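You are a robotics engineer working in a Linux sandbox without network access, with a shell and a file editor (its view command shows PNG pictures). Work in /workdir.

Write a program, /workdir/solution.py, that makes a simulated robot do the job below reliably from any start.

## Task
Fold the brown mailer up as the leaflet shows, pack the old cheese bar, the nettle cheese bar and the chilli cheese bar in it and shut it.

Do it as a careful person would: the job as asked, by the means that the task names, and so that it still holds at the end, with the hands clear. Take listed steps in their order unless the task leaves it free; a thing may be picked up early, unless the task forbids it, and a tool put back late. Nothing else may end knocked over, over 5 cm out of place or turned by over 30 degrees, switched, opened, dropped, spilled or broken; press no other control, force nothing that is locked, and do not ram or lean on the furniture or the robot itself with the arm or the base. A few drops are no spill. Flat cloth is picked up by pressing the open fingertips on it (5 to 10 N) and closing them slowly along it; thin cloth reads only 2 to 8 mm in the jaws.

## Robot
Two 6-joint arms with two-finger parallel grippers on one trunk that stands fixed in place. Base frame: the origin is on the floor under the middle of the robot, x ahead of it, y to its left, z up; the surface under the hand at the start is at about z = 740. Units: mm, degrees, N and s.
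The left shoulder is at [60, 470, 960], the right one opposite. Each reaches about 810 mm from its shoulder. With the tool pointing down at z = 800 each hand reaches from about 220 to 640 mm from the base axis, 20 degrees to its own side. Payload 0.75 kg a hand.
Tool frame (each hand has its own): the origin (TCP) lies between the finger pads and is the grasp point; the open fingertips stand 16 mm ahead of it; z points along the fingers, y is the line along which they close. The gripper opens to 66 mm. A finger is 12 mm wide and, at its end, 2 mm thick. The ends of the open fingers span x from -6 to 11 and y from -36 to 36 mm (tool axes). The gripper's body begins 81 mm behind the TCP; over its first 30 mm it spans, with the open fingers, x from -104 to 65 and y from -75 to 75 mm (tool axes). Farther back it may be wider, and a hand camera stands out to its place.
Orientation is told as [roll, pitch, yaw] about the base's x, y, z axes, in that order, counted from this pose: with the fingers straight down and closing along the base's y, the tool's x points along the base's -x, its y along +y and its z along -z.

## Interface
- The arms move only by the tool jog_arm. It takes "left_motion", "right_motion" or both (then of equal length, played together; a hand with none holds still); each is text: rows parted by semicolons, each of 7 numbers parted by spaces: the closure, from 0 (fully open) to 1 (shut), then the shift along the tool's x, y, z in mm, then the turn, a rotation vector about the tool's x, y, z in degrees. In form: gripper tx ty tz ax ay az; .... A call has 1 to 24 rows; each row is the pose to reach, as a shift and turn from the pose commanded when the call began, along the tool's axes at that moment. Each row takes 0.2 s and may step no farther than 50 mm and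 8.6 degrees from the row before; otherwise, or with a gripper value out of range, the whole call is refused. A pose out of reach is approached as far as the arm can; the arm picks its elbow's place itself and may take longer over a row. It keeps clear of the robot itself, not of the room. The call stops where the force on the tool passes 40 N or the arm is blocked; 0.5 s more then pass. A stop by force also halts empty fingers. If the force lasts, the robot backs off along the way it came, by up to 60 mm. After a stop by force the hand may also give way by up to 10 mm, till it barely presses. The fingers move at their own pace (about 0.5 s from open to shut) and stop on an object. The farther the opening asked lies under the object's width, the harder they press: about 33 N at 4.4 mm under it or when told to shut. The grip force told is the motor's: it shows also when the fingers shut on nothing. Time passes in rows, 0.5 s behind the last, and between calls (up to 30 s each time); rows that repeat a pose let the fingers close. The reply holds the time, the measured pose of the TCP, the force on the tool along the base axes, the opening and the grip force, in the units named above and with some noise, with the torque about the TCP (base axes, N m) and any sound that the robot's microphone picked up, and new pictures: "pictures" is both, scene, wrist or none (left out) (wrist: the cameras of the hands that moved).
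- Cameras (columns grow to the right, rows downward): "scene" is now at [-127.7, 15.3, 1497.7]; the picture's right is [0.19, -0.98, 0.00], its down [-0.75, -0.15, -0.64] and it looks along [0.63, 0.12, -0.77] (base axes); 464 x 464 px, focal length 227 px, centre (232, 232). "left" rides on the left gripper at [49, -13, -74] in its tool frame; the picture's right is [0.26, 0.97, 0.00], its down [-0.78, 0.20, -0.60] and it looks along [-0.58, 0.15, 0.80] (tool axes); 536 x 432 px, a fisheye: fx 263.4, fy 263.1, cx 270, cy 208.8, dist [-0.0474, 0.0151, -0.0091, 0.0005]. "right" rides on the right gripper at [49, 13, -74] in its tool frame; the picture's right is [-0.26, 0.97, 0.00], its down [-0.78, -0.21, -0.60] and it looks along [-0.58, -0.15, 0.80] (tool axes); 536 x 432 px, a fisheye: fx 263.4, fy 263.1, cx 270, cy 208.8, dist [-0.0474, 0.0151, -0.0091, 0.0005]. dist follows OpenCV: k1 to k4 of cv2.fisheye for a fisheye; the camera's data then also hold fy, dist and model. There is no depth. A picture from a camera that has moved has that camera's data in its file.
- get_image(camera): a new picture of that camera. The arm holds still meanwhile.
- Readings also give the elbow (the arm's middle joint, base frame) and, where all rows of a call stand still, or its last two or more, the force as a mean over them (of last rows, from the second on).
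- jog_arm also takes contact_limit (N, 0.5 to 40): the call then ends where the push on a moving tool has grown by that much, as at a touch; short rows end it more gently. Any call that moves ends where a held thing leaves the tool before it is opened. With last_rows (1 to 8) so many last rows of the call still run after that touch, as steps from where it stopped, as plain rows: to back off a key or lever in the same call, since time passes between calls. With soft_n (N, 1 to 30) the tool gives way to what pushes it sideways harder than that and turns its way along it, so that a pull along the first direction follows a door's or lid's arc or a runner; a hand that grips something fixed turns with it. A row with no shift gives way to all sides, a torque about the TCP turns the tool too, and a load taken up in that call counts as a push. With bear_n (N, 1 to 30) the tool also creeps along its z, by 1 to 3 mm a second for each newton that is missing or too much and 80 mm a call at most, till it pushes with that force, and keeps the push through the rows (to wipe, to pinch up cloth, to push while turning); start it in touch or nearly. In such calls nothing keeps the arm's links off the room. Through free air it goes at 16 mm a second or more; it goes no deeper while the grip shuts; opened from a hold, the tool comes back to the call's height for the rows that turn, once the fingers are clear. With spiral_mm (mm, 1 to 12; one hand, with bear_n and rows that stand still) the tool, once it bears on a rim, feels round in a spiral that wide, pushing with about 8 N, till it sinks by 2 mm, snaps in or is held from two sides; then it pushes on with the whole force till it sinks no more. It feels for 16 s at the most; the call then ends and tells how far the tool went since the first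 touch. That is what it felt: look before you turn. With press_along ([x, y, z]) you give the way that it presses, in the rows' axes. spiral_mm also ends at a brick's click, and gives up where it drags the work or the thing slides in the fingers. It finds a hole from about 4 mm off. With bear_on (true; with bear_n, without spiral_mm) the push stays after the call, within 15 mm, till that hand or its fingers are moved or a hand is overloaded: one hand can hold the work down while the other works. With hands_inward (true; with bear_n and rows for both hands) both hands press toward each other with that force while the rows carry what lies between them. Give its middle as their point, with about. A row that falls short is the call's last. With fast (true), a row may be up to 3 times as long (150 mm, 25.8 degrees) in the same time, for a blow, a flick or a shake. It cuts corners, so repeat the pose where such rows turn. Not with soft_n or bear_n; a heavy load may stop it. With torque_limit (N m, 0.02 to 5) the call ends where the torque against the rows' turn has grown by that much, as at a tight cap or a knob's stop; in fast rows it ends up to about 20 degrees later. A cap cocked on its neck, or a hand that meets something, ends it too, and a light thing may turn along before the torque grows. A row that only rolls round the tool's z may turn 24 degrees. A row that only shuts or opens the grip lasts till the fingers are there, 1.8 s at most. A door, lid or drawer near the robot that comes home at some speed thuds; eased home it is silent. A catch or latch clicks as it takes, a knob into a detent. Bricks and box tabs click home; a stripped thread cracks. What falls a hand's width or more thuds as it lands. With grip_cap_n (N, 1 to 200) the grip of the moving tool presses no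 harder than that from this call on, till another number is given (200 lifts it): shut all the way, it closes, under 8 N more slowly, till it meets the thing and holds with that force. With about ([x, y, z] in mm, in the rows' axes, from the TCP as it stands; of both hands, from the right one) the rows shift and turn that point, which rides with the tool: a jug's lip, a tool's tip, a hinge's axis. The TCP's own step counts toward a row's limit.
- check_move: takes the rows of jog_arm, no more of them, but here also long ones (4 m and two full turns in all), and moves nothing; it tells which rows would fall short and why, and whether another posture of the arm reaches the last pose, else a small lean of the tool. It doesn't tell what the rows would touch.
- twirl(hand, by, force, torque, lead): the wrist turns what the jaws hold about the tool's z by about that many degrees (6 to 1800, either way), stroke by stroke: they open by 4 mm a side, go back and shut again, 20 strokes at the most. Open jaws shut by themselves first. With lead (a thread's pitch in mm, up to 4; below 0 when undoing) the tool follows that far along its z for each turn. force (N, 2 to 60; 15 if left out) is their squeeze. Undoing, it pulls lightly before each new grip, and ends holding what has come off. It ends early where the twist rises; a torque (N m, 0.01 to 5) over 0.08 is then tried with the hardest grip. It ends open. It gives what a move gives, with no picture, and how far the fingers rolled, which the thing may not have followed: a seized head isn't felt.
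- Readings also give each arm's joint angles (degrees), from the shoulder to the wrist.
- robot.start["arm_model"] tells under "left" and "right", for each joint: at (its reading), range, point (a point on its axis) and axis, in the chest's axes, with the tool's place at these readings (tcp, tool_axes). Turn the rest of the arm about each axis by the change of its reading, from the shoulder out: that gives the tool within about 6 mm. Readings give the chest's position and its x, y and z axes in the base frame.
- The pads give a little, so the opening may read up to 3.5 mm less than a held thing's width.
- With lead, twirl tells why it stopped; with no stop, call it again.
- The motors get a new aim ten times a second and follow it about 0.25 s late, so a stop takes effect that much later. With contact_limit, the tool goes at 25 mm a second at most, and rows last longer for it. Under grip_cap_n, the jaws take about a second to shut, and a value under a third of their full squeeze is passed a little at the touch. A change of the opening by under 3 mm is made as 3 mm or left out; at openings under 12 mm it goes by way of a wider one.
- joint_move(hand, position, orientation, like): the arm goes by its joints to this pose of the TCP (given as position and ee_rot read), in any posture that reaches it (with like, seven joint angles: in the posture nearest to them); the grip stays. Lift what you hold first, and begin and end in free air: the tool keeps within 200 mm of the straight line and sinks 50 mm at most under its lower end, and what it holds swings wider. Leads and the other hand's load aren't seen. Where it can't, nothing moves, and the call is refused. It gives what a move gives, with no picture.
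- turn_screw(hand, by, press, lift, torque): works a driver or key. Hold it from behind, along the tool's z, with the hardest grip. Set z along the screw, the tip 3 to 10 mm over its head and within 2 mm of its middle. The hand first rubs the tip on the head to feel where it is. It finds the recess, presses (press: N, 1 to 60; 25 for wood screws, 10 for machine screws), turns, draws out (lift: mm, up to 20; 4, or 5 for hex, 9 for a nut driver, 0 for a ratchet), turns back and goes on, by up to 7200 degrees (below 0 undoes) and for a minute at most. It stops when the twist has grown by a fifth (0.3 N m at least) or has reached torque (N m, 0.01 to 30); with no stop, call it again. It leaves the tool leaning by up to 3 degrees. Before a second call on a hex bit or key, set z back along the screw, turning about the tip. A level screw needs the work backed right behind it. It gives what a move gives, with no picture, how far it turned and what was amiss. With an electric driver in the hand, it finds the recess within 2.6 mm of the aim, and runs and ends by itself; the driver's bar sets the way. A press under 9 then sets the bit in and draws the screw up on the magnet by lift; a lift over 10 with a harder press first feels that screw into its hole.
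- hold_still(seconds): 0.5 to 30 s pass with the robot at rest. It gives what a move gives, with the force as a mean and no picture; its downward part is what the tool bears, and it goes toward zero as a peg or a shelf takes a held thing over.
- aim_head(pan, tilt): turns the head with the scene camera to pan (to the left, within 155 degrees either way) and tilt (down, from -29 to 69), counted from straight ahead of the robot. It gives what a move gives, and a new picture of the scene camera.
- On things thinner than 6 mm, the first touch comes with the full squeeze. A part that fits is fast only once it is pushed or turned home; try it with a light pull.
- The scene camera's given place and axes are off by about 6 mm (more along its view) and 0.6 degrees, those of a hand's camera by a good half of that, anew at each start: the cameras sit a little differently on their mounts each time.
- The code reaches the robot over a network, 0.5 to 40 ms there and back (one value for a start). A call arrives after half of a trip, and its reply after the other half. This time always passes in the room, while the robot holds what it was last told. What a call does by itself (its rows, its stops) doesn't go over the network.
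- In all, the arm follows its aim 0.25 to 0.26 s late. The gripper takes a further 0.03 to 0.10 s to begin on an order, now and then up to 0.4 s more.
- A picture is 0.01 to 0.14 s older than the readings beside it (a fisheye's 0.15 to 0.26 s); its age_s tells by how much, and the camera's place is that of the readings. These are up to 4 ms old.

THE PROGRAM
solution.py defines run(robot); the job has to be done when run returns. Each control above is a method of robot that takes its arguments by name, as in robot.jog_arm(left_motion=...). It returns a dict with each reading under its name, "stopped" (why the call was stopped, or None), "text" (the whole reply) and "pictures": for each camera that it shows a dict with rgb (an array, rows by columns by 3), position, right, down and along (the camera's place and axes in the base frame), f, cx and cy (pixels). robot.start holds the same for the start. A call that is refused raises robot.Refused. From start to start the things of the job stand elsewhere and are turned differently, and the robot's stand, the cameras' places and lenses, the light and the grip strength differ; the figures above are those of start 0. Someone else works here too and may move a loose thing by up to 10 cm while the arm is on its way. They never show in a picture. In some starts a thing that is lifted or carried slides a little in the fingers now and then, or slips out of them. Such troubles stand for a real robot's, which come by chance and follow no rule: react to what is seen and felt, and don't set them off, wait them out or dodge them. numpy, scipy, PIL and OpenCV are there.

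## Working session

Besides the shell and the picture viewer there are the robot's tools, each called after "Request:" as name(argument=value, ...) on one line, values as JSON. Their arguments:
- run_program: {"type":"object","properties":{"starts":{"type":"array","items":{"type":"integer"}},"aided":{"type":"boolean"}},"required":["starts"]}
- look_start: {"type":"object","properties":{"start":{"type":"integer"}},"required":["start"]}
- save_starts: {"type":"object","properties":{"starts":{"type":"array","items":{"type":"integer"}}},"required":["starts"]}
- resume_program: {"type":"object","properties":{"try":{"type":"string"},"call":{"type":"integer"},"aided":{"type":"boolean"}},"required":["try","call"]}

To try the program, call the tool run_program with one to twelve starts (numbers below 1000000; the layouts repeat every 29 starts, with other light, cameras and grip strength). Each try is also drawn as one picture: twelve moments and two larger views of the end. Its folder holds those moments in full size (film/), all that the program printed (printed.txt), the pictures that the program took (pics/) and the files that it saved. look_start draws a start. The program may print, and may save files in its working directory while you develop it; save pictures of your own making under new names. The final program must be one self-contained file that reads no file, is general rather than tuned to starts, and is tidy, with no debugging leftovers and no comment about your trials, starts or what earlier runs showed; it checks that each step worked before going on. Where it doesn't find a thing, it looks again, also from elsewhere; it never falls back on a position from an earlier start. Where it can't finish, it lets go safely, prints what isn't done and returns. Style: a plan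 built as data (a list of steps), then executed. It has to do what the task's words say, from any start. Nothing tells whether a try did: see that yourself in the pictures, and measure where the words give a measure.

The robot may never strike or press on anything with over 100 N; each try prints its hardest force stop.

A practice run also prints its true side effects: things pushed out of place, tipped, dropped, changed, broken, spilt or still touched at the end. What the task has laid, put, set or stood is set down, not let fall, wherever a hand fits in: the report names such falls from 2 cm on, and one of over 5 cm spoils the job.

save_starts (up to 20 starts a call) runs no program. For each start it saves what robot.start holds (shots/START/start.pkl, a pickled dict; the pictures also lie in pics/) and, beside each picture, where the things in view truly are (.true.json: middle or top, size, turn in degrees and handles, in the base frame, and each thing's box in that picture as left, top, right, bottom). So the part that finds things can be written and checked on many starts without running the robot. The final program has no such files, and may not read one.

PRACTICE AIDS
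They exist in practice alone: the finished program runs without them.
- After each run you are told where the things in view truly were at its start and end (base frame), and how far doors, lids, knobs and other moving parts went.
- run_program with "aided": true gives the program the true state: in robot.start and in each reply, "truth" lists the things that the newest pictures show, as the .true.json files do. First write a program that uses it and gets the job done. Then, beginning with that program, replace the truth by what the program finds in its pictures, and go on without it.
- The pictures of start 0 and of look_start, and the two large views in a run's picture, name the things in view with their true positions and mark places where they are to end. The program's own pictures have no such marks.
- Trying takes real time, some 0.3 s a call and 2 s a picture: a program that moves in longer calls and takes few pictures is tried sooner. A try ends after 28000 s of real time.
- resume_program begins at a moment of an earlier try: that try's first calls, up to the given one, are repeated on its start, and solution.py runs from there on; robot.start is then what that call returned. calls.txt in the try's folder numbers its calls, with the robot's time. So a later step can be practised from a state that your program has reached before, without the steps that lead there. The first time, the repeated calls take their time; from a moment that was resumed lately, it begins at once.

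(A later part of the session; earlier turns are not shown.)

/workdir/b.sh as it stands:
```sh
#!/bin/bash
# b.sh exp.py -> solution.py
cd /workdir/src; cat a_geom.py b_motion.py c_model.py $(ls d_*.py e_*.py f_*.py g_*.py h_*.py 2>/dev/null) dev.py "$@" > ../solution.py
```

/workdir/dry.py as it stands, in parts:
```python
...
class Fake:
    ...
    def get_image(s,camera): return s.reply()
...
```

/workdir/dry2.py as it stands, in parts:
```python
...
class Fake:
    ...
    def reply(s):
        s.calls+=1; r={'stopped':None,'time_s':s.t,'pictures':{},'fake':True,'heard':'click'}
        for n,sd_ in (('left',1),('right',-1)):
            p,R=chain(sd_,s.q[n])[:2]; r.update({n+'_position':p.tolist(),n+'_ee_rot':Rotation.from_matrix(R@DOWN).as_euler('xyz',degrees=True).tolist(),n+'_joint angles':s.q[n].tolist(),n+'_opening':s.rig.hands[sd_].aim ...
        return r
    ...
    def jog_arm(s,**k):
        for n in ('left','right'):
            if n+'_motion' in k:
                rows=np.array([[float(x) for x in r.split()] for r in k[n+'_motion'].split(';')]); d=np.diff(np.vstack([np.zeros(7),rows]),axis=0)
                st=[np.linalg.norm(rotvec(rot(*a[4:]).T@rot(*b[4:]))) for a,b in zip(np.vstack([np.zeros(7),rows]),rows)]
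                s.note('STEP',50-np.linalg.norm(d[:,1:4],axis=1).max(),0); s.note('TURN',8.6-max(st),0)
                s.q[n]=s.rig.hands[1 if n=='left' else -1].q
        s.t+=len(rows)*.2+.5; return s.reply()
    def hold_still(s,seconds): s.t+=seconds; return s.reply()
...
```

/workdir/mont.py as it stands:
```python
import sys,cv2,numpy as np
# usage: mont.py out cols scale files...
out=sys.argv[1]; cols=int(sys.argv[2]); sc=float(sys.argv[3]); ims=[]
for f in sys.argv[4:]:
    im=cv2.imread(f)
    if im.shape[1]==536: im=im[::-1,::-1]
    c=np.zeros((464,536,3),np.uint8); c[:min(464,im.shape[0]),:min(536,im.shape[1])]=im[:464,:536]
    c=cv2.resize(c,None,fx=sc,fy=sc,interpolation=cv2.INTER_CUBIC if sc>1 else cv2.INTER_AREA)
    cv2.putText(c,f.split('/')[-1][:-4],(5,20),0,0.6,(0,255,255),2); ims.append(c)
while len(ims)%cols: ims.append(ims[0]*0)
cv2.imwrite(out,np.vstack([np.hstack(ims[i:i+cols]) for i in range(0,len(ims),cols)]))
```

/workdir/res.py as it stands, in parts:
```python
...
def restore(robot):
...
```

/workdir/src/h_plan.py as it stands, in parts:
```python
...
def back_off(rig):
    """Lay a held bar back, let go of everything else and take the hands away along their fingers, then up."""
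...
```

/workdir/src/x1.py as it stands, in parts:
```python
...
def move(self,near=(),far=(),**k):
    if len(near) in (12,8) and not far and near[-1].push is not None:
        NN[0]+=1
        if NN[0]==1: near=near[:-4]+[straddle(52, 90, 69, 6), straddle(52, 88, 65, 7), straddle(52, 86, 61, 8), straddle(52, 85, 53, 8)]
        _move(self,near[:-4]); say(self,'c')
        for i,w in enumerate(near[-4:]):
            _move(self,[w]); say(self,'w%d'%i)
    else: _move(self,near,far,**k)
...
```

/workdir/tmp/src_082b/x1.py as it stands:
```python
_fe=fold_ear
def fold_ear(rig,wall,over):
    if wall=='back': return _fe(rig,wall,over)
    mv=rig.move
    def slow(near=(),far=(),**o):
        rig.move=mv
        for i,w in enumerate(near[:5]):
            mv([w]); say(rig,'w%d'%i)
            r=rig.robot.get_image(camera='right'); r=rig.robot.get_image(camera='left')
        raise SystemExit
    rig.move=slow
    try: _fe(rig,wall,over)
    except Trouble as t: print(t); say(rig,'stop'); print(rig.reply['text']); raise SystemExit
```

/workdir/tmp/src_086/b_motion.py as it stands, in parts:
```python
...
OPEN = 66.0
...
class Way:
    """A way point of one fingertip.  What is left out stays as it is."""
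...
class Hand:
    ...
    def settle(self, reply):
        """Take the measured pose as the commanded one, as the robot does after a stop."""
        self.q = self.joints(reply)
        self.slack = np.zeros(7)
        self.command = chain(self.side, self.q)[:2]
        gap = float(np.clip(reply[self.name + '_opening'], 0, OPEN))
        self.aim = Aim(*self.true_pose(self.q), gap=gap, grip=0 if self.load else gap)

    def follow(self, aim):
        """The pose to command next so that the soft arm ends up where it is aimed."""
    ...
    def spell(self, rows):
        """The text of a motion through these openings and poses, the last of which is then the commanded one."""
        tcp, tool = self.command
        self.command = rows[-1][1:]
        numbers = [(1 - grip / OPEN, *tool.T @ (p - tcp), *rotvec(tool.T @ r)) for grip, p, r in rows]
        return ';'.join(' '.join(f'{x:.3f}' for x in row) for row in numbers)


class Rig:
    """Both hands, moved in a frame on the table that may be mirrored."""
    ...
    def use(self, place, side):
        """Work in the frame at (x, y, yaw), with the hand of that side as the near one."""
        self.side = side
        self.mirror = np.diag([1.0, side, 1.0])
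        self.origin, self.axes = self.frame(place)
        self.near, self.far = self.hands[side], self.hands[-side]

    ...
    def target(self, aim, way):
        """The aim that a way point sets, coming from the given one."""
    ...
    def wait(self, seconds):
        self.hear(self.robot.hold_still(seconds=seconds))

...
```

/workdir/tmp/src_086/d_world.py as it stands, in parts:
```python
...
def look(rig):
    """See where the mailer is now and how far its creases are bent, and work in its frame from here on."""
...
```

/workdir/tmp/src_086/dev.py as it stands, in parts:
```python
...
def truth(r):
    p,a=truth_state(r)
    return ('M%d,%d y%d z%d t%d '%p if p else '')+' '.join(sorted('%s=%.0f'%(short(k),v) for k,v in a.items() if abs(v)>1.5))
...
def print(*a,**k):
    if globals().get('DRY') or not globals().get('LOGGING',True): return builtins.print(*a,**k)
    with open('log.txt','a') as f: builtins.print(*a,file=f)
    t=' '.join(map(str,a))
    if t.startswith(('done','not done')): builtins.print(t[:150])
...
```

```bash
cd /workdir; cat src/g_close.py; cat res.py; grep -n "" runs/086_start40/log.txt | sed -n 1,60p; sed -n 214,226p runs/086_start40/calls.txt | cut -c1-600
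```

```text
# ---------------------------------------------------------------- the lid

SHUT = 84.5         # the lid's crease is bent at least so far when the lid is home
LID_TOP = 62.2      # over the table, when it is shut


def hold_side(rig):
    """Grip the far side wall with the far hand."""
    turn = leaning(180, 15, 180)
    spot = vec(-37, -100, 42)
    ways = [Way(at=spot + (-8, 0, 30), gap=34, time=0.6), Way(at=spot), Way(gap=9, grip=0, time=1.0), Way(push=(0, 0, -8))]
    rig.jump(rig.far, Way(at=spot + (-20, -20, 50), turn=turn, finger=0), ways)
    rig.move(far=ways)


def let_side_go(rig):
    rig.move(far=[Way(gap=34, push=(0, 0, 0), time=0.6), Way(time=0.4), Way(by=(-12, 0, 40)), Way(by=(-5, -150, 40), speed=150)])


def crease(rig, flap, spot, axes, angle, dwell):
    """Grip a flap of the lid by its faces and roll it round its crease, which leaves the lid upright."""
    def roll(bend, out=0):
        angles = {**rig.angles, flap: bend}
        angles['lid'] = angles.get('lid', 0) + bend / 30
        turn = folded(angles)[flap][0] @ axes
        return Way(at=on(flap, angles, *spot) - out * turn[:, 2], turn=turn, finger=0)

    start, rest = rig.angles.get(flap, 0), 0.58 * angle - 4
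    bend = [roll(step) for step in np.linspace(start, angle, 6)]
    rig.jump(rig.near, roll(start, 60), bend)
    rig.expect({flap: rest})
    rig.move([Way(gap=46, time=0.6), bend[0], Way(gap=CARD, grip=0, time=1.0), Way()])
    say(rig, 'clamp')
    rig.move(bend[1:] + [Way(time=dwell)])
    say(rig, 'bent')
    rig.move([roll((angle + rest) / 2), roll(rest), Way(gap=36, time=0.6), roll(rest, 55)])
    say(rig, 'off')


def bend_flaps(rig):
    """Bend the near wing in, and the tuck too if it is still straight, while the far hand holds the box."""
    hold_side(rig)
    if rig.angles['tuck'] < 45:
        crease(rig, 'tuck', (TUCK_X + 20, 66), aimed(vec(-cos(65), -sin(65), 0), vec(sin(65), -cos(65), 0)), 112, 3)
    if rig.angles['wing', 1] < 30:
        crease(rig, ('wing', 1), (175, WING_Y + 22), aimed(vec(-cos(64), -sin(64), 0), vec(-1, 0, 0)), 82, 0.4)
    if rig.angles['wing', 1] < 79:
        squeeze_wing(rig, 152)
    let_side_go(rig)


def squeeze_wing(rig, over):
    """Take the wing on round its crease with the front finger, the other one backing the lid."""
    turn = leaning(90, 62, -90)

    def poke(wing, force=0):
        angles = {**rig.angles, ('wing', 1): wing}
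        at = on(('wing', 1), angles, 172, WING_Y + 36, -1)
        axes, shift = folded(angles)['lid']
        gap = min((at - shift) @ axes[:, 2] + np.interp(wing, (90, 120), (14, 0)), OPEN) if wing > 60 else 50
        return Way(at=at + (np.interp(wing, (50, 80, 110), (0, -5, 0)), 0, 0), turn=turn, finger=-1, gap=gap, push=(0, -force, 0), speed=50)

    start = poke(rig.angles['wing', 1] - 12)
    ways = [poke(wing, np.interp(wing, (50, 90, 150), (0, 3, 2))) for wing in np.linspace(55, over, 6)]
    rig.jump(rig.near, Way(at=start.at + (0, 50, 15), turn=turn, finger=-1), ways)
    rig.expect({('wing', 1): 92})
    rig.move([Way(gap=50, time=0.6), start] + ways)
    say(rig, 'over')
    rig.wait(8)
    rig.move([poke(wing) for wing in (130, 110, 90, 75)] + [Way(by=(0, 70, 30))])
    say(rig, 'off')


def over_lid(tilt):
    return rot(0, tilt, 0) @ leaning(90, 25, 90)


def wedge(rig, lid, tuck, reach, force, slack=0):
    """The way point with the front fingertip on the tuck and the other one behind the lid."""
    angles = {**rig.angles, 'lid': lid, 'tuck': tuck}
    turn = over_lid(-lid / 3)
    front = on('tuck', angles, TUCK_X + reach, 20, -0.5)
    axes, shift = folded(angles)['lid']
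    gap = (front - shift) @ axes[:, 2] / (turn[:, 1] @ axes[:, 2]) + slack
    return Way(at=front, turn=turn, finger=1, gap=min(gap, OPEN), push=(0, 0, -force), speed=35)


def enter_wedge(rig, ways, then):
    """Come down astride the crease between the lid and the tuck."""
    rig.jump(rig.far, Way(at=(0, -250, 145), finger=0))
    rig.jump(rig.near, Way(at=ways[0].at + (0, 20, 40), turn=ways[0].turn, finger=1), ways + then)
    rig.move([Way(gap=ways[0].gap, time=0.6)] + ways)
    say(rig, 'in')
    if np.linalg.norm(rig.miss(rig.near)) > 14:
        raise Trouble('the fingers have caught on the lid')


def squeeze_tuck(rig):
    """Bend the tuck on till it stays square to the lid."""
    lid = rig.angles['lid']
    over = [wedge(rig, lid, 122, 36, 4, 6), wedge(rig, lid, 135, 36, 4), wedge(rig, lid, 152, 36, 4)]
    rig.expect({'tuck': 90, 'lid': lid})
    enter_wedge(rig, [wedge(rig, lid + 2, 65, 36, 0, 28), wedge(rig, lid + 1, 90, 36, 2, 28), wedge(rig, lid, 110, 36, 4, 22)], over)
    rig.move(over)
    say(rig, 'over')
    rig.wait(8)
    rig.move([wedge(rig, lid, 125, 36, 0, 14), wedge(rig, lid, 100, 36, 0, 28), Way(by=(0, 10, 45)), Way(by=(0, 120, 0), speed=150)])
    say(rig, 'off')


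def leave_lid(rig, force):
    """Hold the lid down till its crease has set, wedge its tuck against the front wall and lift the finger off briskly."""
    rig.move([Way(push=(0, 0, -force), time=0.6)])
    rig.wait(10)
    rig.move([Way(push=(-force / 5, 0, -force), time=0.8), Way(time=0.4)])
    say(rig, 'pressed')
    rig.move([Way(by=(-5, 0, 30), push=(0, 0, 0), speed=400), Way(by=(0, 150, 55), speed=150)])
    say(rig, 'off')


def tuck_in(rig):
    """Take the lid down with the back finger while the front one steers the tuck into the box."""
    def rock(z, tilt, gap, force):
        return Way(at=(-10, 20, z), turn=over_lid(tilt), finger=-1, gap=gap, push=(0, 0, -force), time=1.0)

    rig.use(rig.scene.place, -1 if rig.scene.place[2] > 0 else 1)       # the other hand's wrist would run out of turn
    start = np.clip(rig.angles['lid'], 0, 58)
    carry = [wedge(rig, lid, 116, 29, 2.5) for lid in (start, 20, 40, 55, 65, 73) if lid >= start]
    down = [rock(76, -9, 50, 3), rock(69, 1, 64, 5), rock(LID_TOP, 7, OPEN, 9)]       # the front finger stays above the wall
    rig.expect({'lid': 90, 'tuck': 90})
    enter_wedge(rig, [wedge(rig, start, 88, 29, 0, 28), wedge(rig, start, 112, 29, 2, 18)], carry + down)
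    rig.move(carry)
    say(rig, 'carried')
    rig.move(down)
    leave_lid(rig, 11)


def press_lid(rig):
    """Press the lid home with the shut fingers if it has sprung up again."""
    if rig.angles['lid'] > SHUT:
        return
    spot = vec(-24, 10, LID_TOP)
    above = spot + (0, 0, 18 + 85 * cos(min(rig.angles['lid'], 90)) / sin(rig.angles['lid']))
    rig.jump(rig.near, Way(at=above + (0, 20, 20), turn=leaning(90, 15, 90), finger=0), [Way(at=spot)])
    rig.expect({'lid': 90, 'tuck': 90})
    rig.move([Way(at=above, gap=0, time=0.8), Way(at=spot, push=(0, 0, -5), speed=20)])
    leave_lid(rig, 16)


"""res.py RUN_startN stateNo [nsteps]: build a solution that resumes the plan at a saved step; prints the call number"""
import sys,pickle,base64,subprocess
run,n=sys.argv[1],int(sys.argv[2]); cnt=int(sys.argv[3]) if len(sys.argv)>3 else 99
k=pickle.load(open(f'runs/{run}/state{n:02d}.pkl','rb'))
calls=[l.split() for l in open(f'runs/{run}/calls.txt')]; call=[c[0] for c in calls if c[0].isdigit() and float(c[1])<=k['time']+.06][-1]
name=sys.argv[4] if len(sys.argv)>4 else k['step']
open('src/x_res.py','w').write(f'''
import base64
def restore(robot):
    k=pickle.loads(base64.b64decode({base64.b64encode(pickle.dumps(k))!r}))
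    rig=Rig(robot,Scene(**k['scene'])); rig.head,rig.lead,rig.learnt=k['head'],k['lead'],True; SEEN['off']=k['off']
    for s,h in rig.hands.items():
        h.errors,h.mount,h.q,h.command,h.slack,a=k['hands'][s]; h.aim=Aim(**a)
        if 'drop' in k: h.drop=k['drop'][s]
        else: h.errors=h.errors+np.eye(17)[2]*2
    rig.scene.packed={{n:e for n,e in zip(rig.scene.packed,(-1,1,0))}} if isinstance(rig.scene.packed,list) else rig.scene.packed
    if k['step'].startswith('pack'): rig.use(rig.scene.place,1); look(rig)
    return rig
def run(robot):
    rig,plan=restore(robot),build_plan(); i=[s.name for s in plan].index({name!r}); plan=plan[i:i+{cnt}]
    while plan and carry_out(rig,plan[0]): plan.pop(0)
    print('not done: '+plan[0].name if plan else 'done')
''')
subprocess.run(['./b.sh','x_res.py']+sys.argv[5:]); print(run,k['step'],'call',call)
1:== 0 find the things and learn where the hands are lead 1
2:    old 0.70 [581.6 216.3 157. ]
3:    nettle 0.63 [533.5 345.1 137. ]
4:    chilli 0.62 [ 530.6 -345.1   45. ]
5:found [344.5 -27.4  16.8] leaflet [ 643. -298.  740.] [ 747.  107. 1020.]
6:calibrated 1.0 [8, 8]
7:head 0.9824120603015075 [-2.8 -0.7  5.4] [ 0.1  0.1 -1. ]
8:== 85 lay the blank out lead 1
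9:    old 0.70 [585.  206.1 156. ]
10:    nettle 0.63 [538.4 335.9 135. ]
11:    chilli 0.63 [ 525.  -357.8   45. ]
12:102 LOOK 346,-35,15 d0.0,0.0,0.0 m0.96/1258 
13:    old left 0 16 0.81 [584.7 207.7 156. ] [-0.2  0.7 -1. ]
14:117 grip 2,0,6 e-1,1,-1 F-7,0,2 op46 M342,-30 y16 z741 t0
15:124 down 2,0,5 e0,0,0 F0,-1,4 op46
16:   moved old [460.  420.   23.8]
17:141 LOOK 346,-35,15 d-0.1,-0.2,0.0 m0.96/1246 
18:   drop [np.float64(-0.4), np.float64(1.5)]
19:156 slid 401,67,73 e1,1,-2 F6,-6,-4 op66 M301,-66 y-5 z742 t0
20:166 LOOK 304,-70,-6 d-0.9,0.9,0.1 m0.95/1210 
21:== 166 raise the back wall lead -1
22:176 pinch 87,96,3 e-1,-0,-0 F-4,4,22 op59
23:185 lifted 87,96,3 e-1,-1,0 F-6,6,27 op57 Rbe=40
24:200 LOOK 305,-68,-5 d-0.4,0.9,-0.1 m0.95/1218 Rbe=22(19)
25:218 hold -20,-0,7 e-1,-1,0 F4,6,10 op36 M301,-63 y-5 z741 t0 Rbe=19
26:222 clamped 87,119,19 e0,-1,2 F3,-1,4 op2 M301,-61 y-4 z741 t0 Rbe=47 b=2
27:226 up 68,126,28 e2,1,-1 F6,-0,-2 op2 Rbe=-4 b=73
28:230 moved 68,126,28 e2,6,-1 F-6,5,6 op2 M373,-11 y4 z741 t0 Rbe=-1
29:247 dwell 40,124,24 e1,5,-1 F5,-3,4 op2 M365,-9 y6 z744 t1 Rbe=-17 b=143
30:254 off 55,212,118 e-1,-0,-1 F6,-2,-4 op30 M372,-3 y3 z741 t0 Rbe=4
31:274 LOOK 375,-8,2 d-0.7,0.2,0.1 m0.92/1147 b=83? Rbe=4
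32:== 274 raise the front wall lead -1
33:286 pinch -55,35,3 e-3,0,-0 F-5,5,25 op60 b=83
34:290 lifted -55,35,3 e-6,1,0 F-1,2,24 op50 f=7
35:298 pinch -55,35,3 e-3,1,-0 F-6,6,27 op57 M374,-3 y2 z742 t0 b=81
36:306 lifted -55,35,3 e-2,1,-1 F-6,8,28 op57 f=36
37:raise the front wall: stopped in row 3 (right hand): the force on the tool passed its limit at 52 N (the readings are from after the stop); the commanded pose is now the measured one
38:326 LOOK 381,-93,2 d-1.4,-1.2,0.2 m0.65/1105 b=79(63)
39:== 326 raise the front wall lead -1
40:337 pinch -56,35,3 e-2,0,0 F-4,4,26 op58 M377,-87 y3 z741 t0 Rbe=3 b=63 f=16 thud
41:345 lifted -56,35,3 e-3,1,0 F-3,4,27 op54 f=45
42:358 LOOK 384,-90,2 d-0.6,-0.4,0.2 m0.87/1144 f=22?
43:374 hold 28,-36,6 e-1,-0,-0 F4,7,16 op0 M380,-84 y3 z741 t0 f=22
44:379 over -19,35,30 e-1,-2,3 F-11,5,12 op46 Lfe=-14 M383,-84 y4 z741 t0 Rfe=-14 f=142
45:395 off -85,175,139 e-2,0,2 F6,-4,-3 op62 Lfe=-10 Rfe=-10
46:408 LOOK 385,-89,4 d-1.6,-0.9,0.5 m0.92/1222 f=87? Lfe=-12 Rfe=-12
47:== 408 fold the left ears in lead -1
48:423 hold -26,-42,3 e2,2,-0 F6,2,21 op0 f=84
49:431 over 45,67,37 e3,1,3 F-3,5,4 op0 Lbe=148 b=68
50:442 off 35,198,117 e1,-1,0 F6,-4,-4 op0 Lbe=88
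51:451 over -33,72,31 e-6,-3,2 F-5,8,2 op0 Lfe=147 f=77
52:462 off -25,196,106 e0,1,-1 F5,-5,-5 op0 Lfe=87
53:480 LOOK 385,-89,4 d-1.1,-0.0,0.4 m0.92/1238 Lfe=86 Lbe=86
54:== 480 fold the right ears in lead -1
55:493 hold -26,-42,5 e-0,-0,-0 F1,2,17 op0 M381,-82 y4 z741 t0
56:501 over 43,67,36 e1,-0,3 F-5,3,4 op0 Rbe=146
57:513 off 32,198,116 e1,1,-0 F1,-1,-5 op0 Rbe=88
58:521 over -38,72,35 e-3,-2,-0 F-6,3,2 op0 Rfe=146
59:532 off -30,196,111 e-2,-0,-1 F6,-1,-4 op0 Rfe=87
60:549 LOOK 384,-87,4 d-1.4,-0.2,0.5 m0.93/1279 Rfe=85 Rbe=84(88)
214 292.8 s jog_arm
215 295.2 s jog_arm
216 296.3 s jog_arm
217 297.3 s jog_arm
218 298.2 s jog_arm
219 301.8 s jog_arm
220 306.3 s hold_still
221 307.3 s jog_arm
222 308.6 s jog_arm
223 310.2 s jog_arm
224 311.3 s jog_arm
225 312.7 s jog_arm
226 314.2 s jog_arm
```

```bash
cd /workdir; ls runs/086_start40 | head -50; ls runs/086_start40/film; cat src/x1.py src/x2.py src/x3.py; grep -h "lifted" runs/08[0-9]_*/log.txt runs/07[4-9]_*/log.txt | grep -- "-5[56],35" | cut -c1-90
```

```text
calls.txt
film
film.png
keep01_scene.pkl
keep02_cal.pkl
keep03_scene.pkl
keep04_scene.pkl
keep05_look.pkl
keep06_bar.pkl
keep07_look.pkl
keep08_look.pkl
keep09_look.pkl
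keep10_look.pkl
keep11_look.pkl
keep12_look.pkl
keep13_look.pkl
keep14_look.pkl
keep15_look.pkl
keep16_look.pkl
keep17_look.pkl
keep18_look.pkl
keep19_look.pkl
keep20_look.pkl
keep21_scene.pkl
keep22_bar.pkl
keep23_look.pkl
keep24_scene.pkl
keep25_bar.pkl
keep26_look.pkl
keep27_scene.pkl
keep28_bar.pkl
keep29_look.pkl
keep30_scene.pkl
keep31_bar.pkl
keep32_look.pkl
log.txt
pics
printed.txt
solution.py
state01.pkl
state02.pkl
state03.pkl
state04.pkl
state05.pkl
state06.pkl
state07.pkl
state08.pkl
state09.pkl
state10.pkl
state11.pkl
00_0s.png
01_40s.png
02_74s.png
03_113s.png
04_181s.png
05_293s.png
06_411s.png
07_578s.png
08_717s.png
09_858s.png
10_924s.png
11_1032s.png

_move=Rig.move; NN=[0]
def move(self,near=(),far=(),**k):
    if len(near) in (12,8) and not far and near[-1].push is not None:
        NN[0]+=1
        if NN[0]==1: near=near[:-4]+[straddle(52, 90, 69, 6), straddle(52, 88, 65, 7), straddle(52, 86, 61, 8), straddle(52, 85, 53, 8)]
        _move(self,near[:-4]); say(self,'c')
        for i,w in enumerate(near[-4:]):
            _move(self,[w]); say(self,'w%d'%i)
    else: _move(self,near,far,**k)
Rig.move=move
def run(robot):
    rig=begin(robot,19,side=1,place=(370,39,-5)); rig.use((0,0,0),1)
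    L,R=rig.near,rig.far
    rig.jump(L,Way(at=(380,200,200),turn=leaning(0,0,0),finger=0))
    out=[]
    for yaw in (0,90):
        rig.jump(L,Way(at=(380,200,200),turn=leaning(0,0,yaw),finger=0))
        rig.jump(R,Way(at=(380,-10,230),turn=leaning(-90,55,90),finger=0))
        r=robot.get_image(camera='right'); out.append((r['pictures']['right'],L.true_pose(L.joints(rig.reply)),R.true_pose(R.joints(rig.reply)),chain(-1,R.joints(rig.reply))[:2]))
    pickle.dump(out,open('hand.pkl','wb'))
def run(robot):
    rig=Rig(robot,Scene()); sc=rig.scene
    view=survey(rig); sc.place=find_mailer(view,{}); print(sc.place,sc.bars,len(sc.leaflet))
    learn_arms(rig)
    look(rig)
    tp=vec(*truth_state(robot.start)[0][:3])
    for side in (1,-1):
        h=rig.hands[side]; old=np.array(CAL[19][h.name][:17])
        for turn,at in ((leaning(90,15,90),(20,40,3)),(leaning(90,45,90),(20,200,3)),(leaning(90,45,0),(-25,100,50)),(leaning(90,2,0),(87,100,3)),(leaning(180,2,90),(-59,35,3)),(leaning(180,15,180),(-37,100,42)),(leaning(90,62,-90),(60,120,100))):
            rig.use(sc.place,side); aim=rig.target(h.aim,Way(at=vec(*at),turn=turn,finger=0)); q=rig.posture(h,[aim])
            if q is None: continue
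            p,R=h.true_pose(q,old); rig.use(tp,side)
            print(side,at,rig.axes.T@(p+R@fingertip(0,66)-rig.origin)-at)
364 lifted -56,35,3 e-5,1,0 F-6,7,29 op56 f=30
328 lifted -56,35,2 e-2,1,0 F-7,7,30 op60 f=32
355 lifted -56,35,1 e-2,1,0 F-7,8,30 op59 f=32
351 lifted -56,35,2 e-4,2,-0 F-8,10,30 op58 f=31
319 lifted -55,35,3 e-2,2,-0 F-7,10,30 op61 f=33
384 lifted -56,35,2 e-3,0,0 F-6,7,29 op58 f=31
294 lifted -55,35,3 e-6,2,0 F-8,10,26 op56 f=30
368 lifted -55,35,3 e-3,1,0 F-8,11,29 op59 f=32
330 lifted -56,35,1 e-0,2,1 F-8,11,30 op61 f=33
354 lifted -56,35,2 e-1,3,0 F-4,7,30 op59 f=32
288 lifted -56,35,2 e-1,2,0 F-6,9,31 op61 f=33
371 lifted -56,35,3 e-5,1,1 F-2,3,30 op56 f=30
359 lifted -55,35,3 e-2,1,-0 F-6,8,30 op59 f=31
347 lifted -56,35,4 e-2,-1,0 F-5,5,28 op59 f=31
290 lifted -55,35,3 e-6,1,0 F-1,2,24 op50 f=7
306 lifted -55,35,3 e-2,1,-1 F-6,8,28 op57 f=36
345 lifted -56,35,3 e-3,1,0 F-3,4,27 op54 f=45
315 lifted -56,35,3 e-3,1,0 F-7,11,29 op59 f=32
358 lifted -56,35,4 e-0,1,1 F-3,6,31 op60 f=32
364 lifted -56,35,3 e-2,3,0 F-8,12,30 op59 f=32
328 lifted -55,35,4 e-1,2,1 F-7,11,33 op60 f=32
352 lifted -56,35,2 e-0,1,1 F-6,9,29 op59 f=32
298 lifted -55,35,4 e-3,1,0 F-6,8,29 op59 f=31
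350 lifted -55,35,3 e-6,0,1 F-6,9,29 op55 f=30
383 lifted -56,35,4 e-1,2,0 F-6,9,28 op60 f=32
325 lifted -56,35,1 e-1,3,0 F-8,11,28 op60 f=32 l=-0
252 lifted -56,35,3 e-2,0,0 F-6,8,27 op59 f=31
321 lifted -56,35,2 e-1,3,1 F-7,11,30 op60 f=32
294 lifted -56,35,2 e-1,1,0 F-4,6,28 op60 f=32
324 lifted -55,35,2 e-2,1,0 F-6,9,30 op60 f=32
361 lifted -56,35,2 e-4,1,0 F-7,8,29 op56 f=40
289 lifted -56,35,2 e-7,-1,1 F-7,8,26 op56 f=30
359 lifted -56,35,2 e-2,3,0 F-9,13,32 op59 f=32
292 lifted -55,35,1 e-2,2,0 F-5,9,30 op60 f=32
394 lifted -55,35,3 e-7,0,0 F-8,8,28 op56 f=30
355 lifted -55,35,1 e-3,1,1 F-7,11,29 op60 f=32
318 lifted -56,35,1 e-6,3,0 F-6,9,30 op56 f=30
321 lifted -56,35,2 e-2,3,1 F-8,10,28 op59 f=32
407 lifted -55,35,2 e-5,0,0 F-6,7,29 op56 f=30
```

```bash
cd /workdir; cat > src/x4.py <<'EOF'
LOGGING=False
def run(robot):
    r=robot.start
    print(r['text'][:900]); print(truth(r))
    print({k:r[k] for k in r if k.startswith('right_')})
    r=robot.get_image(camera='right'); print(truth(r))
    r=robot.get_image(camera='scene'); print(truth(r))
    r=robot.hold_still(seconds=1); print(r['text'][:500])
EOF
./b.sh x4.py
```

```text
(no output)
```

Request:
resume_program(try="runs/086_start40", call=221, aided=true)

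```text
start 40: the program ran to its end; ended at 309 s after 3 calls; force stops 1, the hardest at 52 N; side effects: cheese mailer is still touched; picture: runs/090_start40/film.png
truly, at the start (base frame, mm): brown mailer middle [342.0, -30.0, 741.0], turned -74.0 degrees; old cheese bar middle [581.0, 212.0, 749.0], turned 157.0 degrees; brown mailer inside top [346.0, -29.0, 743.0], turned -74.0 degrees; nettle cheese bar middle [538.0, 345.0, 749.0], turned -44.0 degrees; chilli cheese bar middle [528.0, -352.0, 749.0], turned -137.0 degrees; brown mailer right outer wall middle [378.0, -158.0, 741.0], turned to -0.0 degrees (shut 90.0, open 0.0); brown mailer left back ear middle [392.0, 115.0, 741.0], turned to 0.0 degrees (shut 90.0, open 0.0); brown mailer right front ear middle [292.0, -175.0, 741.0], turned to -0.0 degrees (shut 90.0, open 0.0); brown mailer left inner wall middle [289.0, 161.0, 741.0], turned to 0.0 degrees (shut 90.0, open 0.0); brown mailer left wall top middle [298.0, 130.0, 741.0], turned to 0.0 degrees (shut 90.0, open 0.0); brown mailer right wall top middle [387.0, -190.0, 741.0], turned to 0.0 degrees (shut 90.0, open 0.0); brown mailer left outer wall middle [307.0, 98.0, 741.0], turned to -0.0 degrees (shut 90.0, open 0.0); brown mailer front wall middle [257.0, -54.0, 741.0], turned to 0.0 degrees (shut 90.0, open 0.0); brown mailer left lid wing middle [482.0, 127.0, 741.0], turned to 0.0 degrees (shut 90.0, open 0.0); brown mailer right inner wall middle [395.0, -221.0, 741.0], turned to 0.0 degrees (shut 90.0, open 0.0); brown mailer right back ear middle [460.0, -128.0, 741.0], turned to 0.0 degrees (shut 90.0, open 0.0)
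truly, at the end (base frame, mm): brown mailer middle [372.0, -2.0, 743.0], turned -88.0 degrees; old cheese bar middle [456.0, 426.0, 749.0], turned -155.0 degrees; brown mailer inside top [376.0, -2.0, 744.0], turned -88.0 degrees; nettle cheese bar middle [538.0, 345.0, 749.0], turned -44.0 degrees; chilli cheese bar middle [528.0, -352.0, 749.0], turned -137.0 degrees; brown mailer front wall middle [285.0, -5.0, 751.0], turned to 16.4 degrees (shut 90.0, open 0.0); brown mailer right front ear middle [291.0, -131.0, 752.0], turned to 1.2 degrees (shut 90.0, open 0.0); brown mailer right outer wall middle [377.0, -135.0, 744.0], turned to 0.0 degrees (shut 90.0, open 0.0); brown mailer left lid wing middle [471.0, 116.0, 851.0], turned to 0.1 degrees (shut 90.0, open 0.0); brown mailer right wall top middle [378.0, -168.0, 744.0], turned to 0.9 degrees (shut 90.0, open 0.0); brown mailer back wall middle [442.0, 1.0, 770.0], turned to 68.6 degrees (shut 90.0, open 0.0); brown mailer right back ear middle [444.0, -125.0, 770.0], turned to 3.8 degrees (shut 90.0, open 0.0); brown mailer left front ear middle [281.0, 121.0, 750.0], turned to -0.0 degrees (shut 90.0, open 0.0); brown mailer left back ear middle [437.0, 127.0, 768.0], turned to -1.1 degrees (shut 90.0, open 0.0); brown mailer right inner wall middle [380.0, -200.0, 745.0], turned to 1.0 degrees (shut 90.0, open 0.0); brown mailer left inner wall middle [364.0, 196.0, 742.0], turned to 0.0 degrees (shut 90.0, open 0.0)
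truly, parts that move: brown mailer right outer wall turns from 90 (shut) to 0 (open) degrees: -0 at the start, -0 to 1.7 on the way, 0 at the end; brown mailer left back ear turns from 90 (shut) to 0 (open) degrees: 0 at the start, -1.1 to 0 on the way, -1.1 at the end; brown mailer right front ear turns from 90 (shut) to 0 (open) degrees: -0 at the start, -0 to 1.3 on the way, 1.2 at the end; brown mailer left inner wall turns from 90 (shut) to 0 (open) degrees: 0 at the start, 0 to 0 on the way, 0 at the end; brown mailer left wall top turns from 90 (shut) to 0 (open) degrees: 0 at the start, 0 to 0 on the way, 0 at the end; brown mailer right wall top turns from 90 (shut) to 0 (open) degrees: 0 at the start, 0 to 3.4 on the way, 0.9 at the end; brown mailer left outer wall turns from 90 (shut) to 0 (open) degrees: -0 at the start, -0 to -0 on the way, 0 at the end; brown mailer front wall turns from 90 (shut) to 0 (open) degrees: 0 at the start, 0 to 36.2 on the way, 16.4 at the end
time_s: 307.3
left_position: [379.4, 194.7, 917.0]
left_ee_rot: [-1.5, 34.5, 84.9]
left_wrist_force: [-1.1, 0.1, -0.8]
left_torque: [-0.04, -0.09, 0.1]
left_opening: 66.1
left_finger_force: 0.0
left_joint angles: [26.6, 10.0, 0.0, 113.0, 42.6, 49.9, 85.8]
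left_elbow: [158.8, 420.1, 1244.8]
right_position: [299.9, -42.8, 775.1]
right_ee_rot: [-29.1, 2.9, -88.1]
right_wrist_force: [2.3, 4.1, 0.2]
right_torque: [-0.14, 0.17, 0.07]
right_opening: 56.3
right_finger_force: 0.1
right_joint angles: [51.3, 53.2, 0.0, 65.2, 23.8, 80.4, 130.7]
right_elbow: [232.0, -255.1, 1092.0]
right joints allow a turn about the tool's z of: [40.0, -300.0]
chest position: [0.0, 0.1, 960.2]
chest axes: [[1.0, 0.0, 0.0], [0.0, 1.0, 0.0], [0.0, 0.0, 1.0]]
head pan, tilt: [0.0, 55.1]
stops so far: 1, the hardest at 52 N
stopped in row 3 (right hand): the force on the tool passed its limit at 52 N (the readings are f
M375,-1 y3 z744 t2 Rbe=4 b=78 f=17
{'right_position': [299.9, -42.8, 775.1], 'right_ee_rot': [-29.1, 2.9, -88.1], 'right_wrist_force': [2.3, 4.1, 0.2], 'right_torque': [-0.14, 0.17, 0.07], 'right_opening': 56.3, 'right_finger_force': 0.1, 'right_joint angles': [51.3, 53.2, 0.0, 65.2, 23.8, 80.4, 130.7], 'right_elbow': [232.0, -255.1, 1092.0]}
M374,-1 y2 z743 t1 Rbe=4 b=78 f=17
M374,-1 y3 z742 t0 Rbe=4 b=77 f=17
time_s: 308.9
left_position: [379.4, 194.6, 917.0]
left_ee_rot: [-1.5, 34.5, 84.9]
left_wrist_force: [-0.8, 0.2, -0.4]
left_mean force: [-0.71, 0.34, -0.55]
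left_torque: [-0.04, -0.04, 0.12]
left_opening: 66.1
left_finger_force: 0.1
left_joint angles: [26.6, 10.0, 0.0, 113.0, 42.5, 49.9, 85.8]
left_elbow: [158.8, 420.1, 1244.8]
right_position: [299.7, -43.0, 774.6]
right_ee_rot: [-29.2, 2.8, -88.4]
right_wrist_force: [3.8, 4.6, -0.3]
right_mean force: [3.8, 4.78, -0.58]
right_torque: [-0.16, 0.1
```

```bash
cd /workdir; ls runs/090_start40/pics; python3 mont.py tmp/m.png 2 1.3 runs/090_start40/pics/*right*.png runs/090_start40/pics/*scene*.png 2>&1 | tail -2
```

```text
258_right.json
258_right.png
259_scene.json
259_scene.png
```

View /workdir/tmp/m.png

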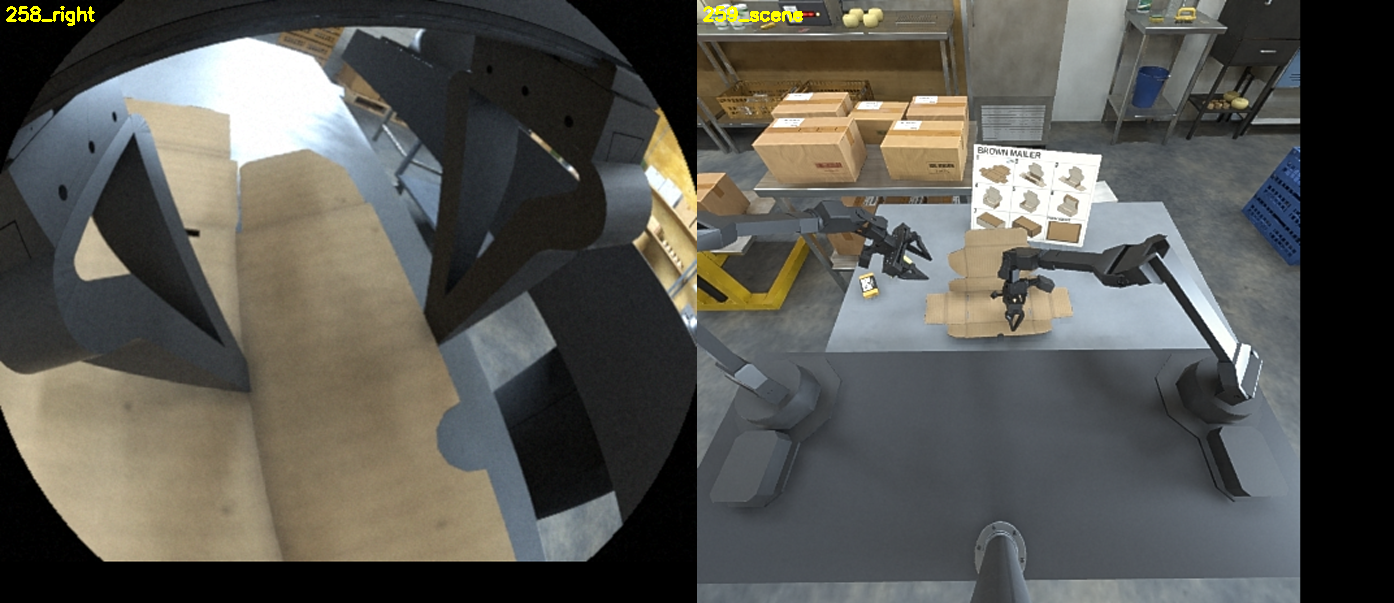

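```bash
cd /workdir; cat > src/x4.py <<'EOF'
_hear=Rig.hear
def hear(self,reply):
    print('   >',reply['time_s'],truth(reply),np.round(reply['right_position']),np.round(reply['right_ee_rot']),np.round(reply['right_wrist_force']),'op%.0f'%reply['right_opening'],np.round(reply['left_position']),reply.get('heard') or '')
    return _hear(self,reply)
Rig.hear=hear
def run(robot):
    rig=restore(robot)
    rig.hands[-1].settle(robot.start)
    back_off(rig)
    rig.use(rig.scene.place,-1)
    look(rig)
EOF
python3 res.py 086_start40 5 1 "raise the front wall" x4.py
```

```text
086_start40 raise the front wall call 238
```

Request:
resume_program(try="runs/086_start40", call=221, aided=true)

```text
start 40: the program ran to its end; ended at 326 s after 18 calls; force stops 1, the hardest at 52 N; side effects: none; picture: runs/091_start40/film.png
truly, at the start (base frame, mm): brown mailer middle [342.0, -30.0, 741.0], turned -74.0 degrees; old cheese bar middle [581.0, 212.0, 749.0], turned 157.0 degrees; brown mailer inside top [346.0, -29.0, 743.0], turned -74.0 degrees; nettle cheese bar middle [538.0, 345.0, 749.0], turned -44.0 degrees; chilli cheese bar middle [528.0, -352.0, 749.0], turned -137.0 degrees; brown mailer right outer wall middle [378.0, -158.0, 741.0], turned to -0.0 degrees (shut 90.0, open 0.0); brown mailer left back ear middle [392.0, 115.0, 741.0], turned to 0.0 degrees (shut 90.0, open 0.0); brown mailer right front ear middle [292.0, -175.0, 741.0], turned to -0.0 degrees (shut 90.0, open 0.0); brown mailer left inner wall middle [289.0, 161.0, 741.0], turned to 0.0 degrees (shut 90.0, open 0.0); brown mailer left wall top middle [298.0, 130.0, 741.0], turned to 0.0 degrees (shut 90.0, open 0.0); brown mailer right wall top middle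 [387.0, -190.0, 741.0], turned to 0.0 degrees (shut 90.0, open 0.0); brown mailer left outer wall middle [307.0, 98.0, 741.0], turned to -0.0 degrees (shut 90.0, open 0.0); brown mailer front wall middle [257.0, -54.0, 741.0], turned to 0.0 degrees (shut 90.0, open 0.0); brown mailer left lid wing middle [482.0, 127.0, 741.0], turned to 0.0 degrees (shut 90.0, open 0.0); brown mailer right inner wall middle [395.0, -221.0, 741.0], turned to 0.0 degrees (shut 90.0, open 0.0); brown mailer right back ear middle [460.0, -128.0, 741.0], turned to 0.0 degrees (shut 90.0, open 0.0)
truly, at the end (base frame, mm): brown mailer middle [401.0, 0.0, 741.0], turned -88.0 degrees; old cheese bar middle [456.0, 426.0, 749.0], turned -155.0 degrees; brown mailer inside top [405.0, 0.0, 743.0], turned -88.0 degrees; nettle cheese bar middle [538.0, 345.0, 749.0], turned -44.0 degrees; chilli cheese bar middle [528.0, -352.0, 749.0], turned -137.0 degrees; brown mailer left lid wing middle [510.0, 118.0, 846.0], turned to -0.0 degrees (shut 90.0, open 0.0); brown mailer left outer wall middle [396.0, 133.0, 742.0], turned to 0.1 degrees (shut 90.0, open 0.0); brown mailer left front ear middle [310.0, 123.0, 749.0], turned to -0.0 degrees (shut 90.0, open 0.0); brown mailer left back ear middle [468.0, 129.0, 766.0], turned to -1.2 degrees (shut 90.0, open 0.0); brown mailer left wall top middle [395.0, 166.0, 742.0], turned to 1.0 degrees (shut 90.0, open 0.0); brown mailer lid middle [514.0, 4.0, 845.0], turned to -1.4 degrees (shut 90.0, open 0.0); brown mailer right inner wall middle [408.0, -198.0, 742.0], turned to 0.4 degrees (shut 90.0, open 0.0); brown mailer left inner wall middle [393.0, 198.0, 743.0], turned to 1.1 degrees (shut 90.0, open 0.0); brown mailer tuck flap middle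 [553.0, 6.0, 918.0], turned to -0.0 degrees (shut 90.0, open 0.0); brown mailer right wall top middle [406.0, -165.0, 742.0], turned to 0.1 degrees (shut 90.0, open 0.0); brown mailer back wall middle [473.0, 3.0, 768.0], turned to 62.9 degrees (shut 90.0, open 0.0)
truly, parts that move: brown mailer right outer wall turns from 90 (shut) to 0 (open) degrees: -0 at the start, -0.5 to 0.1 on the way, 0 at the end; brown mailer left back ear turns from 90 (shut) to 0 (open) degrees: 0 at the start, -1.2 to 0 on the way, -1.2 at the end; brown mailer right front ear turns from 90 (shut) to 0 (open) degrees: -0 at the start, -0 to 1.2 on the way, 0.9 at the end; brown mailer left inner wall turns from 90 (shut) to 0 (open) degrees: 0 at the start, -0.1 to 1.1 on the way, 1.1 at the end; brown mailer left wall top turns from 90 (shut) to 0 (open) degrees: 0 at the start, -0.3 to 1 on the way, 1 at the end; brown mailer right wall top turns from 90 (shut) to 0 (open) degrees: 0 at the start, 0 to 1 on the way, 0.1 at the end; brown mailer left outer wall turns from 90 (shut) to 0 (open) degrees: -0 at the start, -1.6 to 0.4 on the way, 0.1 at the end; brown mailer front wall turns from 90 (shut) to 0 (open) degrees: 0 at the start, 0 to 16.6 on the way, 15.1 at the end
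```

```bash
cd /workdir; cat $(ls -d runs/* | tail -1)/log.txt
```

```text
   > 308.6 M372,-2 y2 z744 t1 Rbe=4 b=69 f=16 [300. -43. 775.] [-29.   3. -88.] [ 4.  5. -1.] op50 [379. 195. 917.] 
   > 310.2 M372,-2 y2 z742 t0 Rbe=4 b=69 f=16 [300. -43. 774.] [-29.   3. -88.] [ 2.  3. -0.] op50 [379. 221. 952.] 
   > 311.3 M372,-2 y2 z743 t1 Rbe=4 b=69 f=16 [300. -43. 774.] [-29.   3. -88.] [ 3.  3. -0.] op50 [378. 223. 996.] 
   > 312.7 M379,-1 y2 z742 t0 Rbe=4 b=69 f=16 [300. -42. 777.] [-29.   3. -88.] [ 2.  2. -2.] op66 [379. 223. 997.] 
   > 314.2 M400,0 y2 z782 t2 Rbe=4 b=66 f=16 [320. -42. 818.] [-29.   4. -88.] [ 0.  1. -5.] op66 [379. 223. 998.] 
   > 315.4 M401,0 y2 z827 t2 Lo=-2 Rbe=3 b=66 f=16 [320. -42. 864.] [-29.   4. -88.] [-0.  0. -5.] op66 [379. 222. 998.] 
   > 317.0 M401,0 y2 z741 t0 Rbe=3 b=63 f=15 [321. -42. 865.] [-29.   4. -88.] [ 2.  2. -4.] op66 [378. 127. 965.] 
   > 318.4 M401,0 y2 z741 t0 Rbe=3 f=15 [ 298. -130.  896.] [-30.   3. -88.] [ 8.  8. -1.] op66 [378. 127. 965.] 
   > 319.6 M401,0 y2 z741 t0 Rbe=3 [ 355. -210.  928.] [-32.  37. -96.] [ 8.  3. -3.] op66 [378. 127. 965.] 
   > 320.8 M401,0 y2 z741 t0 b=63 [ 414. -309.  967.] [  3.  65. -87.] [ 8. -0. -2.] op66 [378. 127. 964.] 
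   > 321.9 M401,0 y2 z741 t0 b=63 [ 413. -309.  967.] [  3.  65. -87.] [ 8. -1. -2.] op66 [378. 127. 964.] 
   > 323.6 M401,0 y2 z741 t0 b=63 f=15 [ 413. -309.  967.] [  3.  65. -87.] [ 7. -0. -2.] op66 [369. 114. 916.] 
   > 324.8 M401,0 y2 z741 t0 b=63 [ 400. -288.  921.] [  1.  39. -89.] [ 8. -0. -2.] op66 [369. 114. 916.] 
   > 325.9 M401,0 y2 z741 t0 b=63 [ 399. -290.  920.] [  1.  39. -89.] [ 4.  1. -2.] op66 [370. 114. 916.] 
326 LOOK 405,-4,1 d-0.1,0.7,0.3 m0.93/1094 
```

```bash
cd /workdir
cat > src/x4.py <<'EOF'
_hear=Rig.hear
def hear(self,reply):
    print('   >',reply['time_s'],truth(reply),np.round(reply['right_position']),np.round(reply['right_wrist_force']),'op%.1f'%reply['right_opening'],'ff%.0f'%reply['right_finger_force'],reply.get('heard') or '',reply.get('stopped') or '')
    return _hear(self,reply)
Rig.hear=hear
def run(robot):
    rig=restore(robot); rig.use((375,-8,2),-1); h=rig.near
    h.settle(robot.start); rig.hear(robot.start)
    h.aim=rig.target(h.aim,Way(finger=-1,gap=61,grip=51,push=(0,0,-24))); h.command=h.follow(h.aim)
    try:
        VARIANT(rig)
        rig.move([Way(gap=OPEN, time=0.4), Way(push=(0, 0, 0), time=0.4), Way(by=(0, 0, 25))], grip_cap_n=200)
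        rig.wait(1)
    except Trouble as t: print(t)
def v1(rig): rig.move([Way(), Way(push=(0, 0, -6), time=0.4)], grip_cap_n=2)
def v2(rig):
    h=rig.near; a=rig.target(h.aim,Way(push=(0,0,-4))); row=(a.grip,*h.follow(a))
    rig.hear(rig.robot.jog_arm(right_motion=h.spell([row,row,row]),grip_cap_n=2))
def v3(rig):
    rig.move([Way(push=(0, 0, -17))], grip_cap_n=9); rig.move([Way(push=(0, 0, -11))], grip_cap_n=5); rig.move([Way(push=(0, 0, -5))], grip_cap_n=2)
VARIANT=v1
EOF
python3 res.py 086_start40 4 1 "raise the front wall" x4.py
```

```text
086_start40 raise the front wall call 204
```

Request:
resume_program(try="runs/086_start40", call=220, aided=true)

```text
start 40: the program ran to its end; ended at 307 s after 1 calls; force stops 1, the hardest at 52 N; side effects: cheese mailer is still touched; cheese mailer front is still touched; cheese mailer does not stay where it was left; picture: runs/092_start40/film.png
truly, at the start (base frame, mm): brown mailer middle [342.0, -30.0, 741.0], turned -74.0 degrees; old cheese bar middle [581.0, 212.0, 749.0], turned 157.0 degrees; brown mailer inside top [346.0, -29.0, 743.0], turned -74.0 degrees; nettle cheese bar middle [538.0, 345.0, 749.0], turned -44.0 degrees; chilli cheese bar middle [528.0, -352.0, 749.0], turned -137.0 degrees; brown mailer right outer wall middle [378.0, -158.0, 741.0], turned to -0.0 degrees (shut 90.0, open 0.0); brown mailer left back ear middle [392.0, 115.0, 741.0], turned to 0.0 degrees (shut 90.0, open 0.0); brown mailer right front ear middle [292.0, -175.0, 741.0], turned to -0.0 degrees (shut 90.0, open 0.0); brown mailer left inner wall middle [289.0, 161.0, 741.0], turned to 0.0 degrees (shut 90.0, open 0.0); brown mailer left wall top middle [298.0, 130.0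, 741.0], turned to 0.0 degrees (shut 90.0, open 0.0); brown mailer right wall top middle [387.0, -190.0, 741.0], turned to 0.0 degrees (shut 90.0, open 0.0); brown mailer left outer wall middle [307.0, 98.0, 741.0], turned to -0.0 degrees (shut 90.0, open 0.0); brown mailer front wall middle [257.0, -54.0, 741.0], turned to 0.0 degrees (shut 90.0, open 0.0); brown mailer left lid wing middle [482.0, 127.0, 741.0], turned to 0.0 degrees (shut 90.0, open 0.0); brown mailer right inner wall middle [395.0, -221.0, 741.0], turned to 0.0 degrees (shut 90.0, open 0.0); brown mailer right back ear middle [460.0, -128.0, 741.0], turned to 0.0 degrees (shut 90.0, open 0.0)
truly, at the end (base frame, mm): brown mailer middle [375.0, -1.0, 744.0], turned -87.0 degrees; old cheese bar middle [456.0, 426.0, 749.0], turned -155.0 degrees; brown mailer inside top [378.0, -1.0, 746.0], turned -87.0 degrees; nettle cheese bar middle [538.0, 345.0, 749.0], turned -44.0 degrees; chilli cheese bar middle [528.0, -352.0, 749.0], turned -137.0 degrees; brown mailer front wall middle [287.0, -5.0, 750.0], turned to 16.6 degrees (shut 90.0, open 0.0); brown mailer right front ear middle [294.0, -131.0, 751.0], turned to 1.2 degrees (shut 90.0, open 0.0); brown mailer left lid wing middle [450.0, 117.0, 861.0], turned to 0.1 degrees (shut 90.0, open 0.0); brown mailer right outer wall middle [380.0, -134.0, 745.0], turned to 0.1 degrees (shut 90.0, open 0.0); brown mailer back wall middle [439.0, 2.0, 775.0], turned to 78.0 degrees (shut 90.0, open 0.0); brown mailer right wall top middle [382.0, -167.0, 745.0], turned to 1.0 degrees (shut 90.0, open 0.0); brown mailer right back ear middle [442.0, -124.0, 774.0], turned to 4.0 degrees (shut 90.0, open 0.0); brown mailer left front ear middle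 [283.0, 121.0, 749.0], turned to -0.0 degrees (shut 90.0, open 0.0); brown mailer left back ear middle [433.0, 128.0, 773.0], turned to -1.1 degrees (shut 90.0, open 0.0); brown mailer left inner wall middle [366.0, 197.0, 744.0], turned to -0.0 degrees (shut 90.0, open 0.0); brown mailer right inner wall middle [383.0, -199.0, 746.0], turned to 1.0 degrees (shut 90.0, open 0.0)
truly, parts that move: brown mailer right outer wall turns from 90 (shut) to 0 (open) degrees: -0 at the start, -0 to 1.7 on the way, 0.1 at the end; brown mailer left back ear turns from 90 (shut) to 0 (open) degrees: 0 at the start, -1.1 to 0 on the way, -1.1 at the end; brown mailer right front ear turns from 90 (shut) to 0 (open) degrees: -0 at the start, -0 to 1.3 on the way, 1.2 at the end; brown mailer left inner wall turns from 90 (shut) to 0 (open) degrees: 0 at the start, 0 to 0 on the way, -0 at the end; brown mailer left wall top turns from 90 (shut) to 0 (open) degrees: 0 at the start, 0 to 0 on the way, 0 at the end; brown mailer right wall top turns from 90 (shut) to 0 (open) degrees: 0 at the start, 0 to 3.4 on the way, 1 at the end; brown mailer left outer wall turns from 90 (shut) to 0 (open) degrees: -0 at the start, -0 to -0 on the way, 0 at the end; brown mailer front wall turns from 90 (shut) to 0 (open) degrees: 0 at the start, 0 to 36.2 on the way, 16.6 at the end
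```

```bash
cd /workdir; cat $(ls -d runs/* | tail -1)/log.txt
```

```text
   > 306.3 M374,-3 y2 z741 t0 Rbe=4 b=81 f=36 [299. -44. 773.] [-6. -8. 27.] op56.8 ff13  
   > 307.3 M375,-1 y3 z744 t2 Rbe=4 b=78 f=17 [300. -43. 775.] [ 3.  4. -0.] op56.3 ff0  stopped in row 3 (right hand): the force on the tool passed its limit at 52 N (the readings are from after the stop); the commanded pose is now the measured one
stopped in row 3 (right hand): the force on the tool passed its limit at 52 N (the readings are from after the stop); the commanded pose is now the measured one
```

```bash
cd /workdir; sed -i 's/^VARIANT=v1/VARIANT=v2/' src/x4.py; python3 res.py 086_start40 4 1 "raise the front wall" x4.py
```

```text
086_start40 raise the front wall call 204
```

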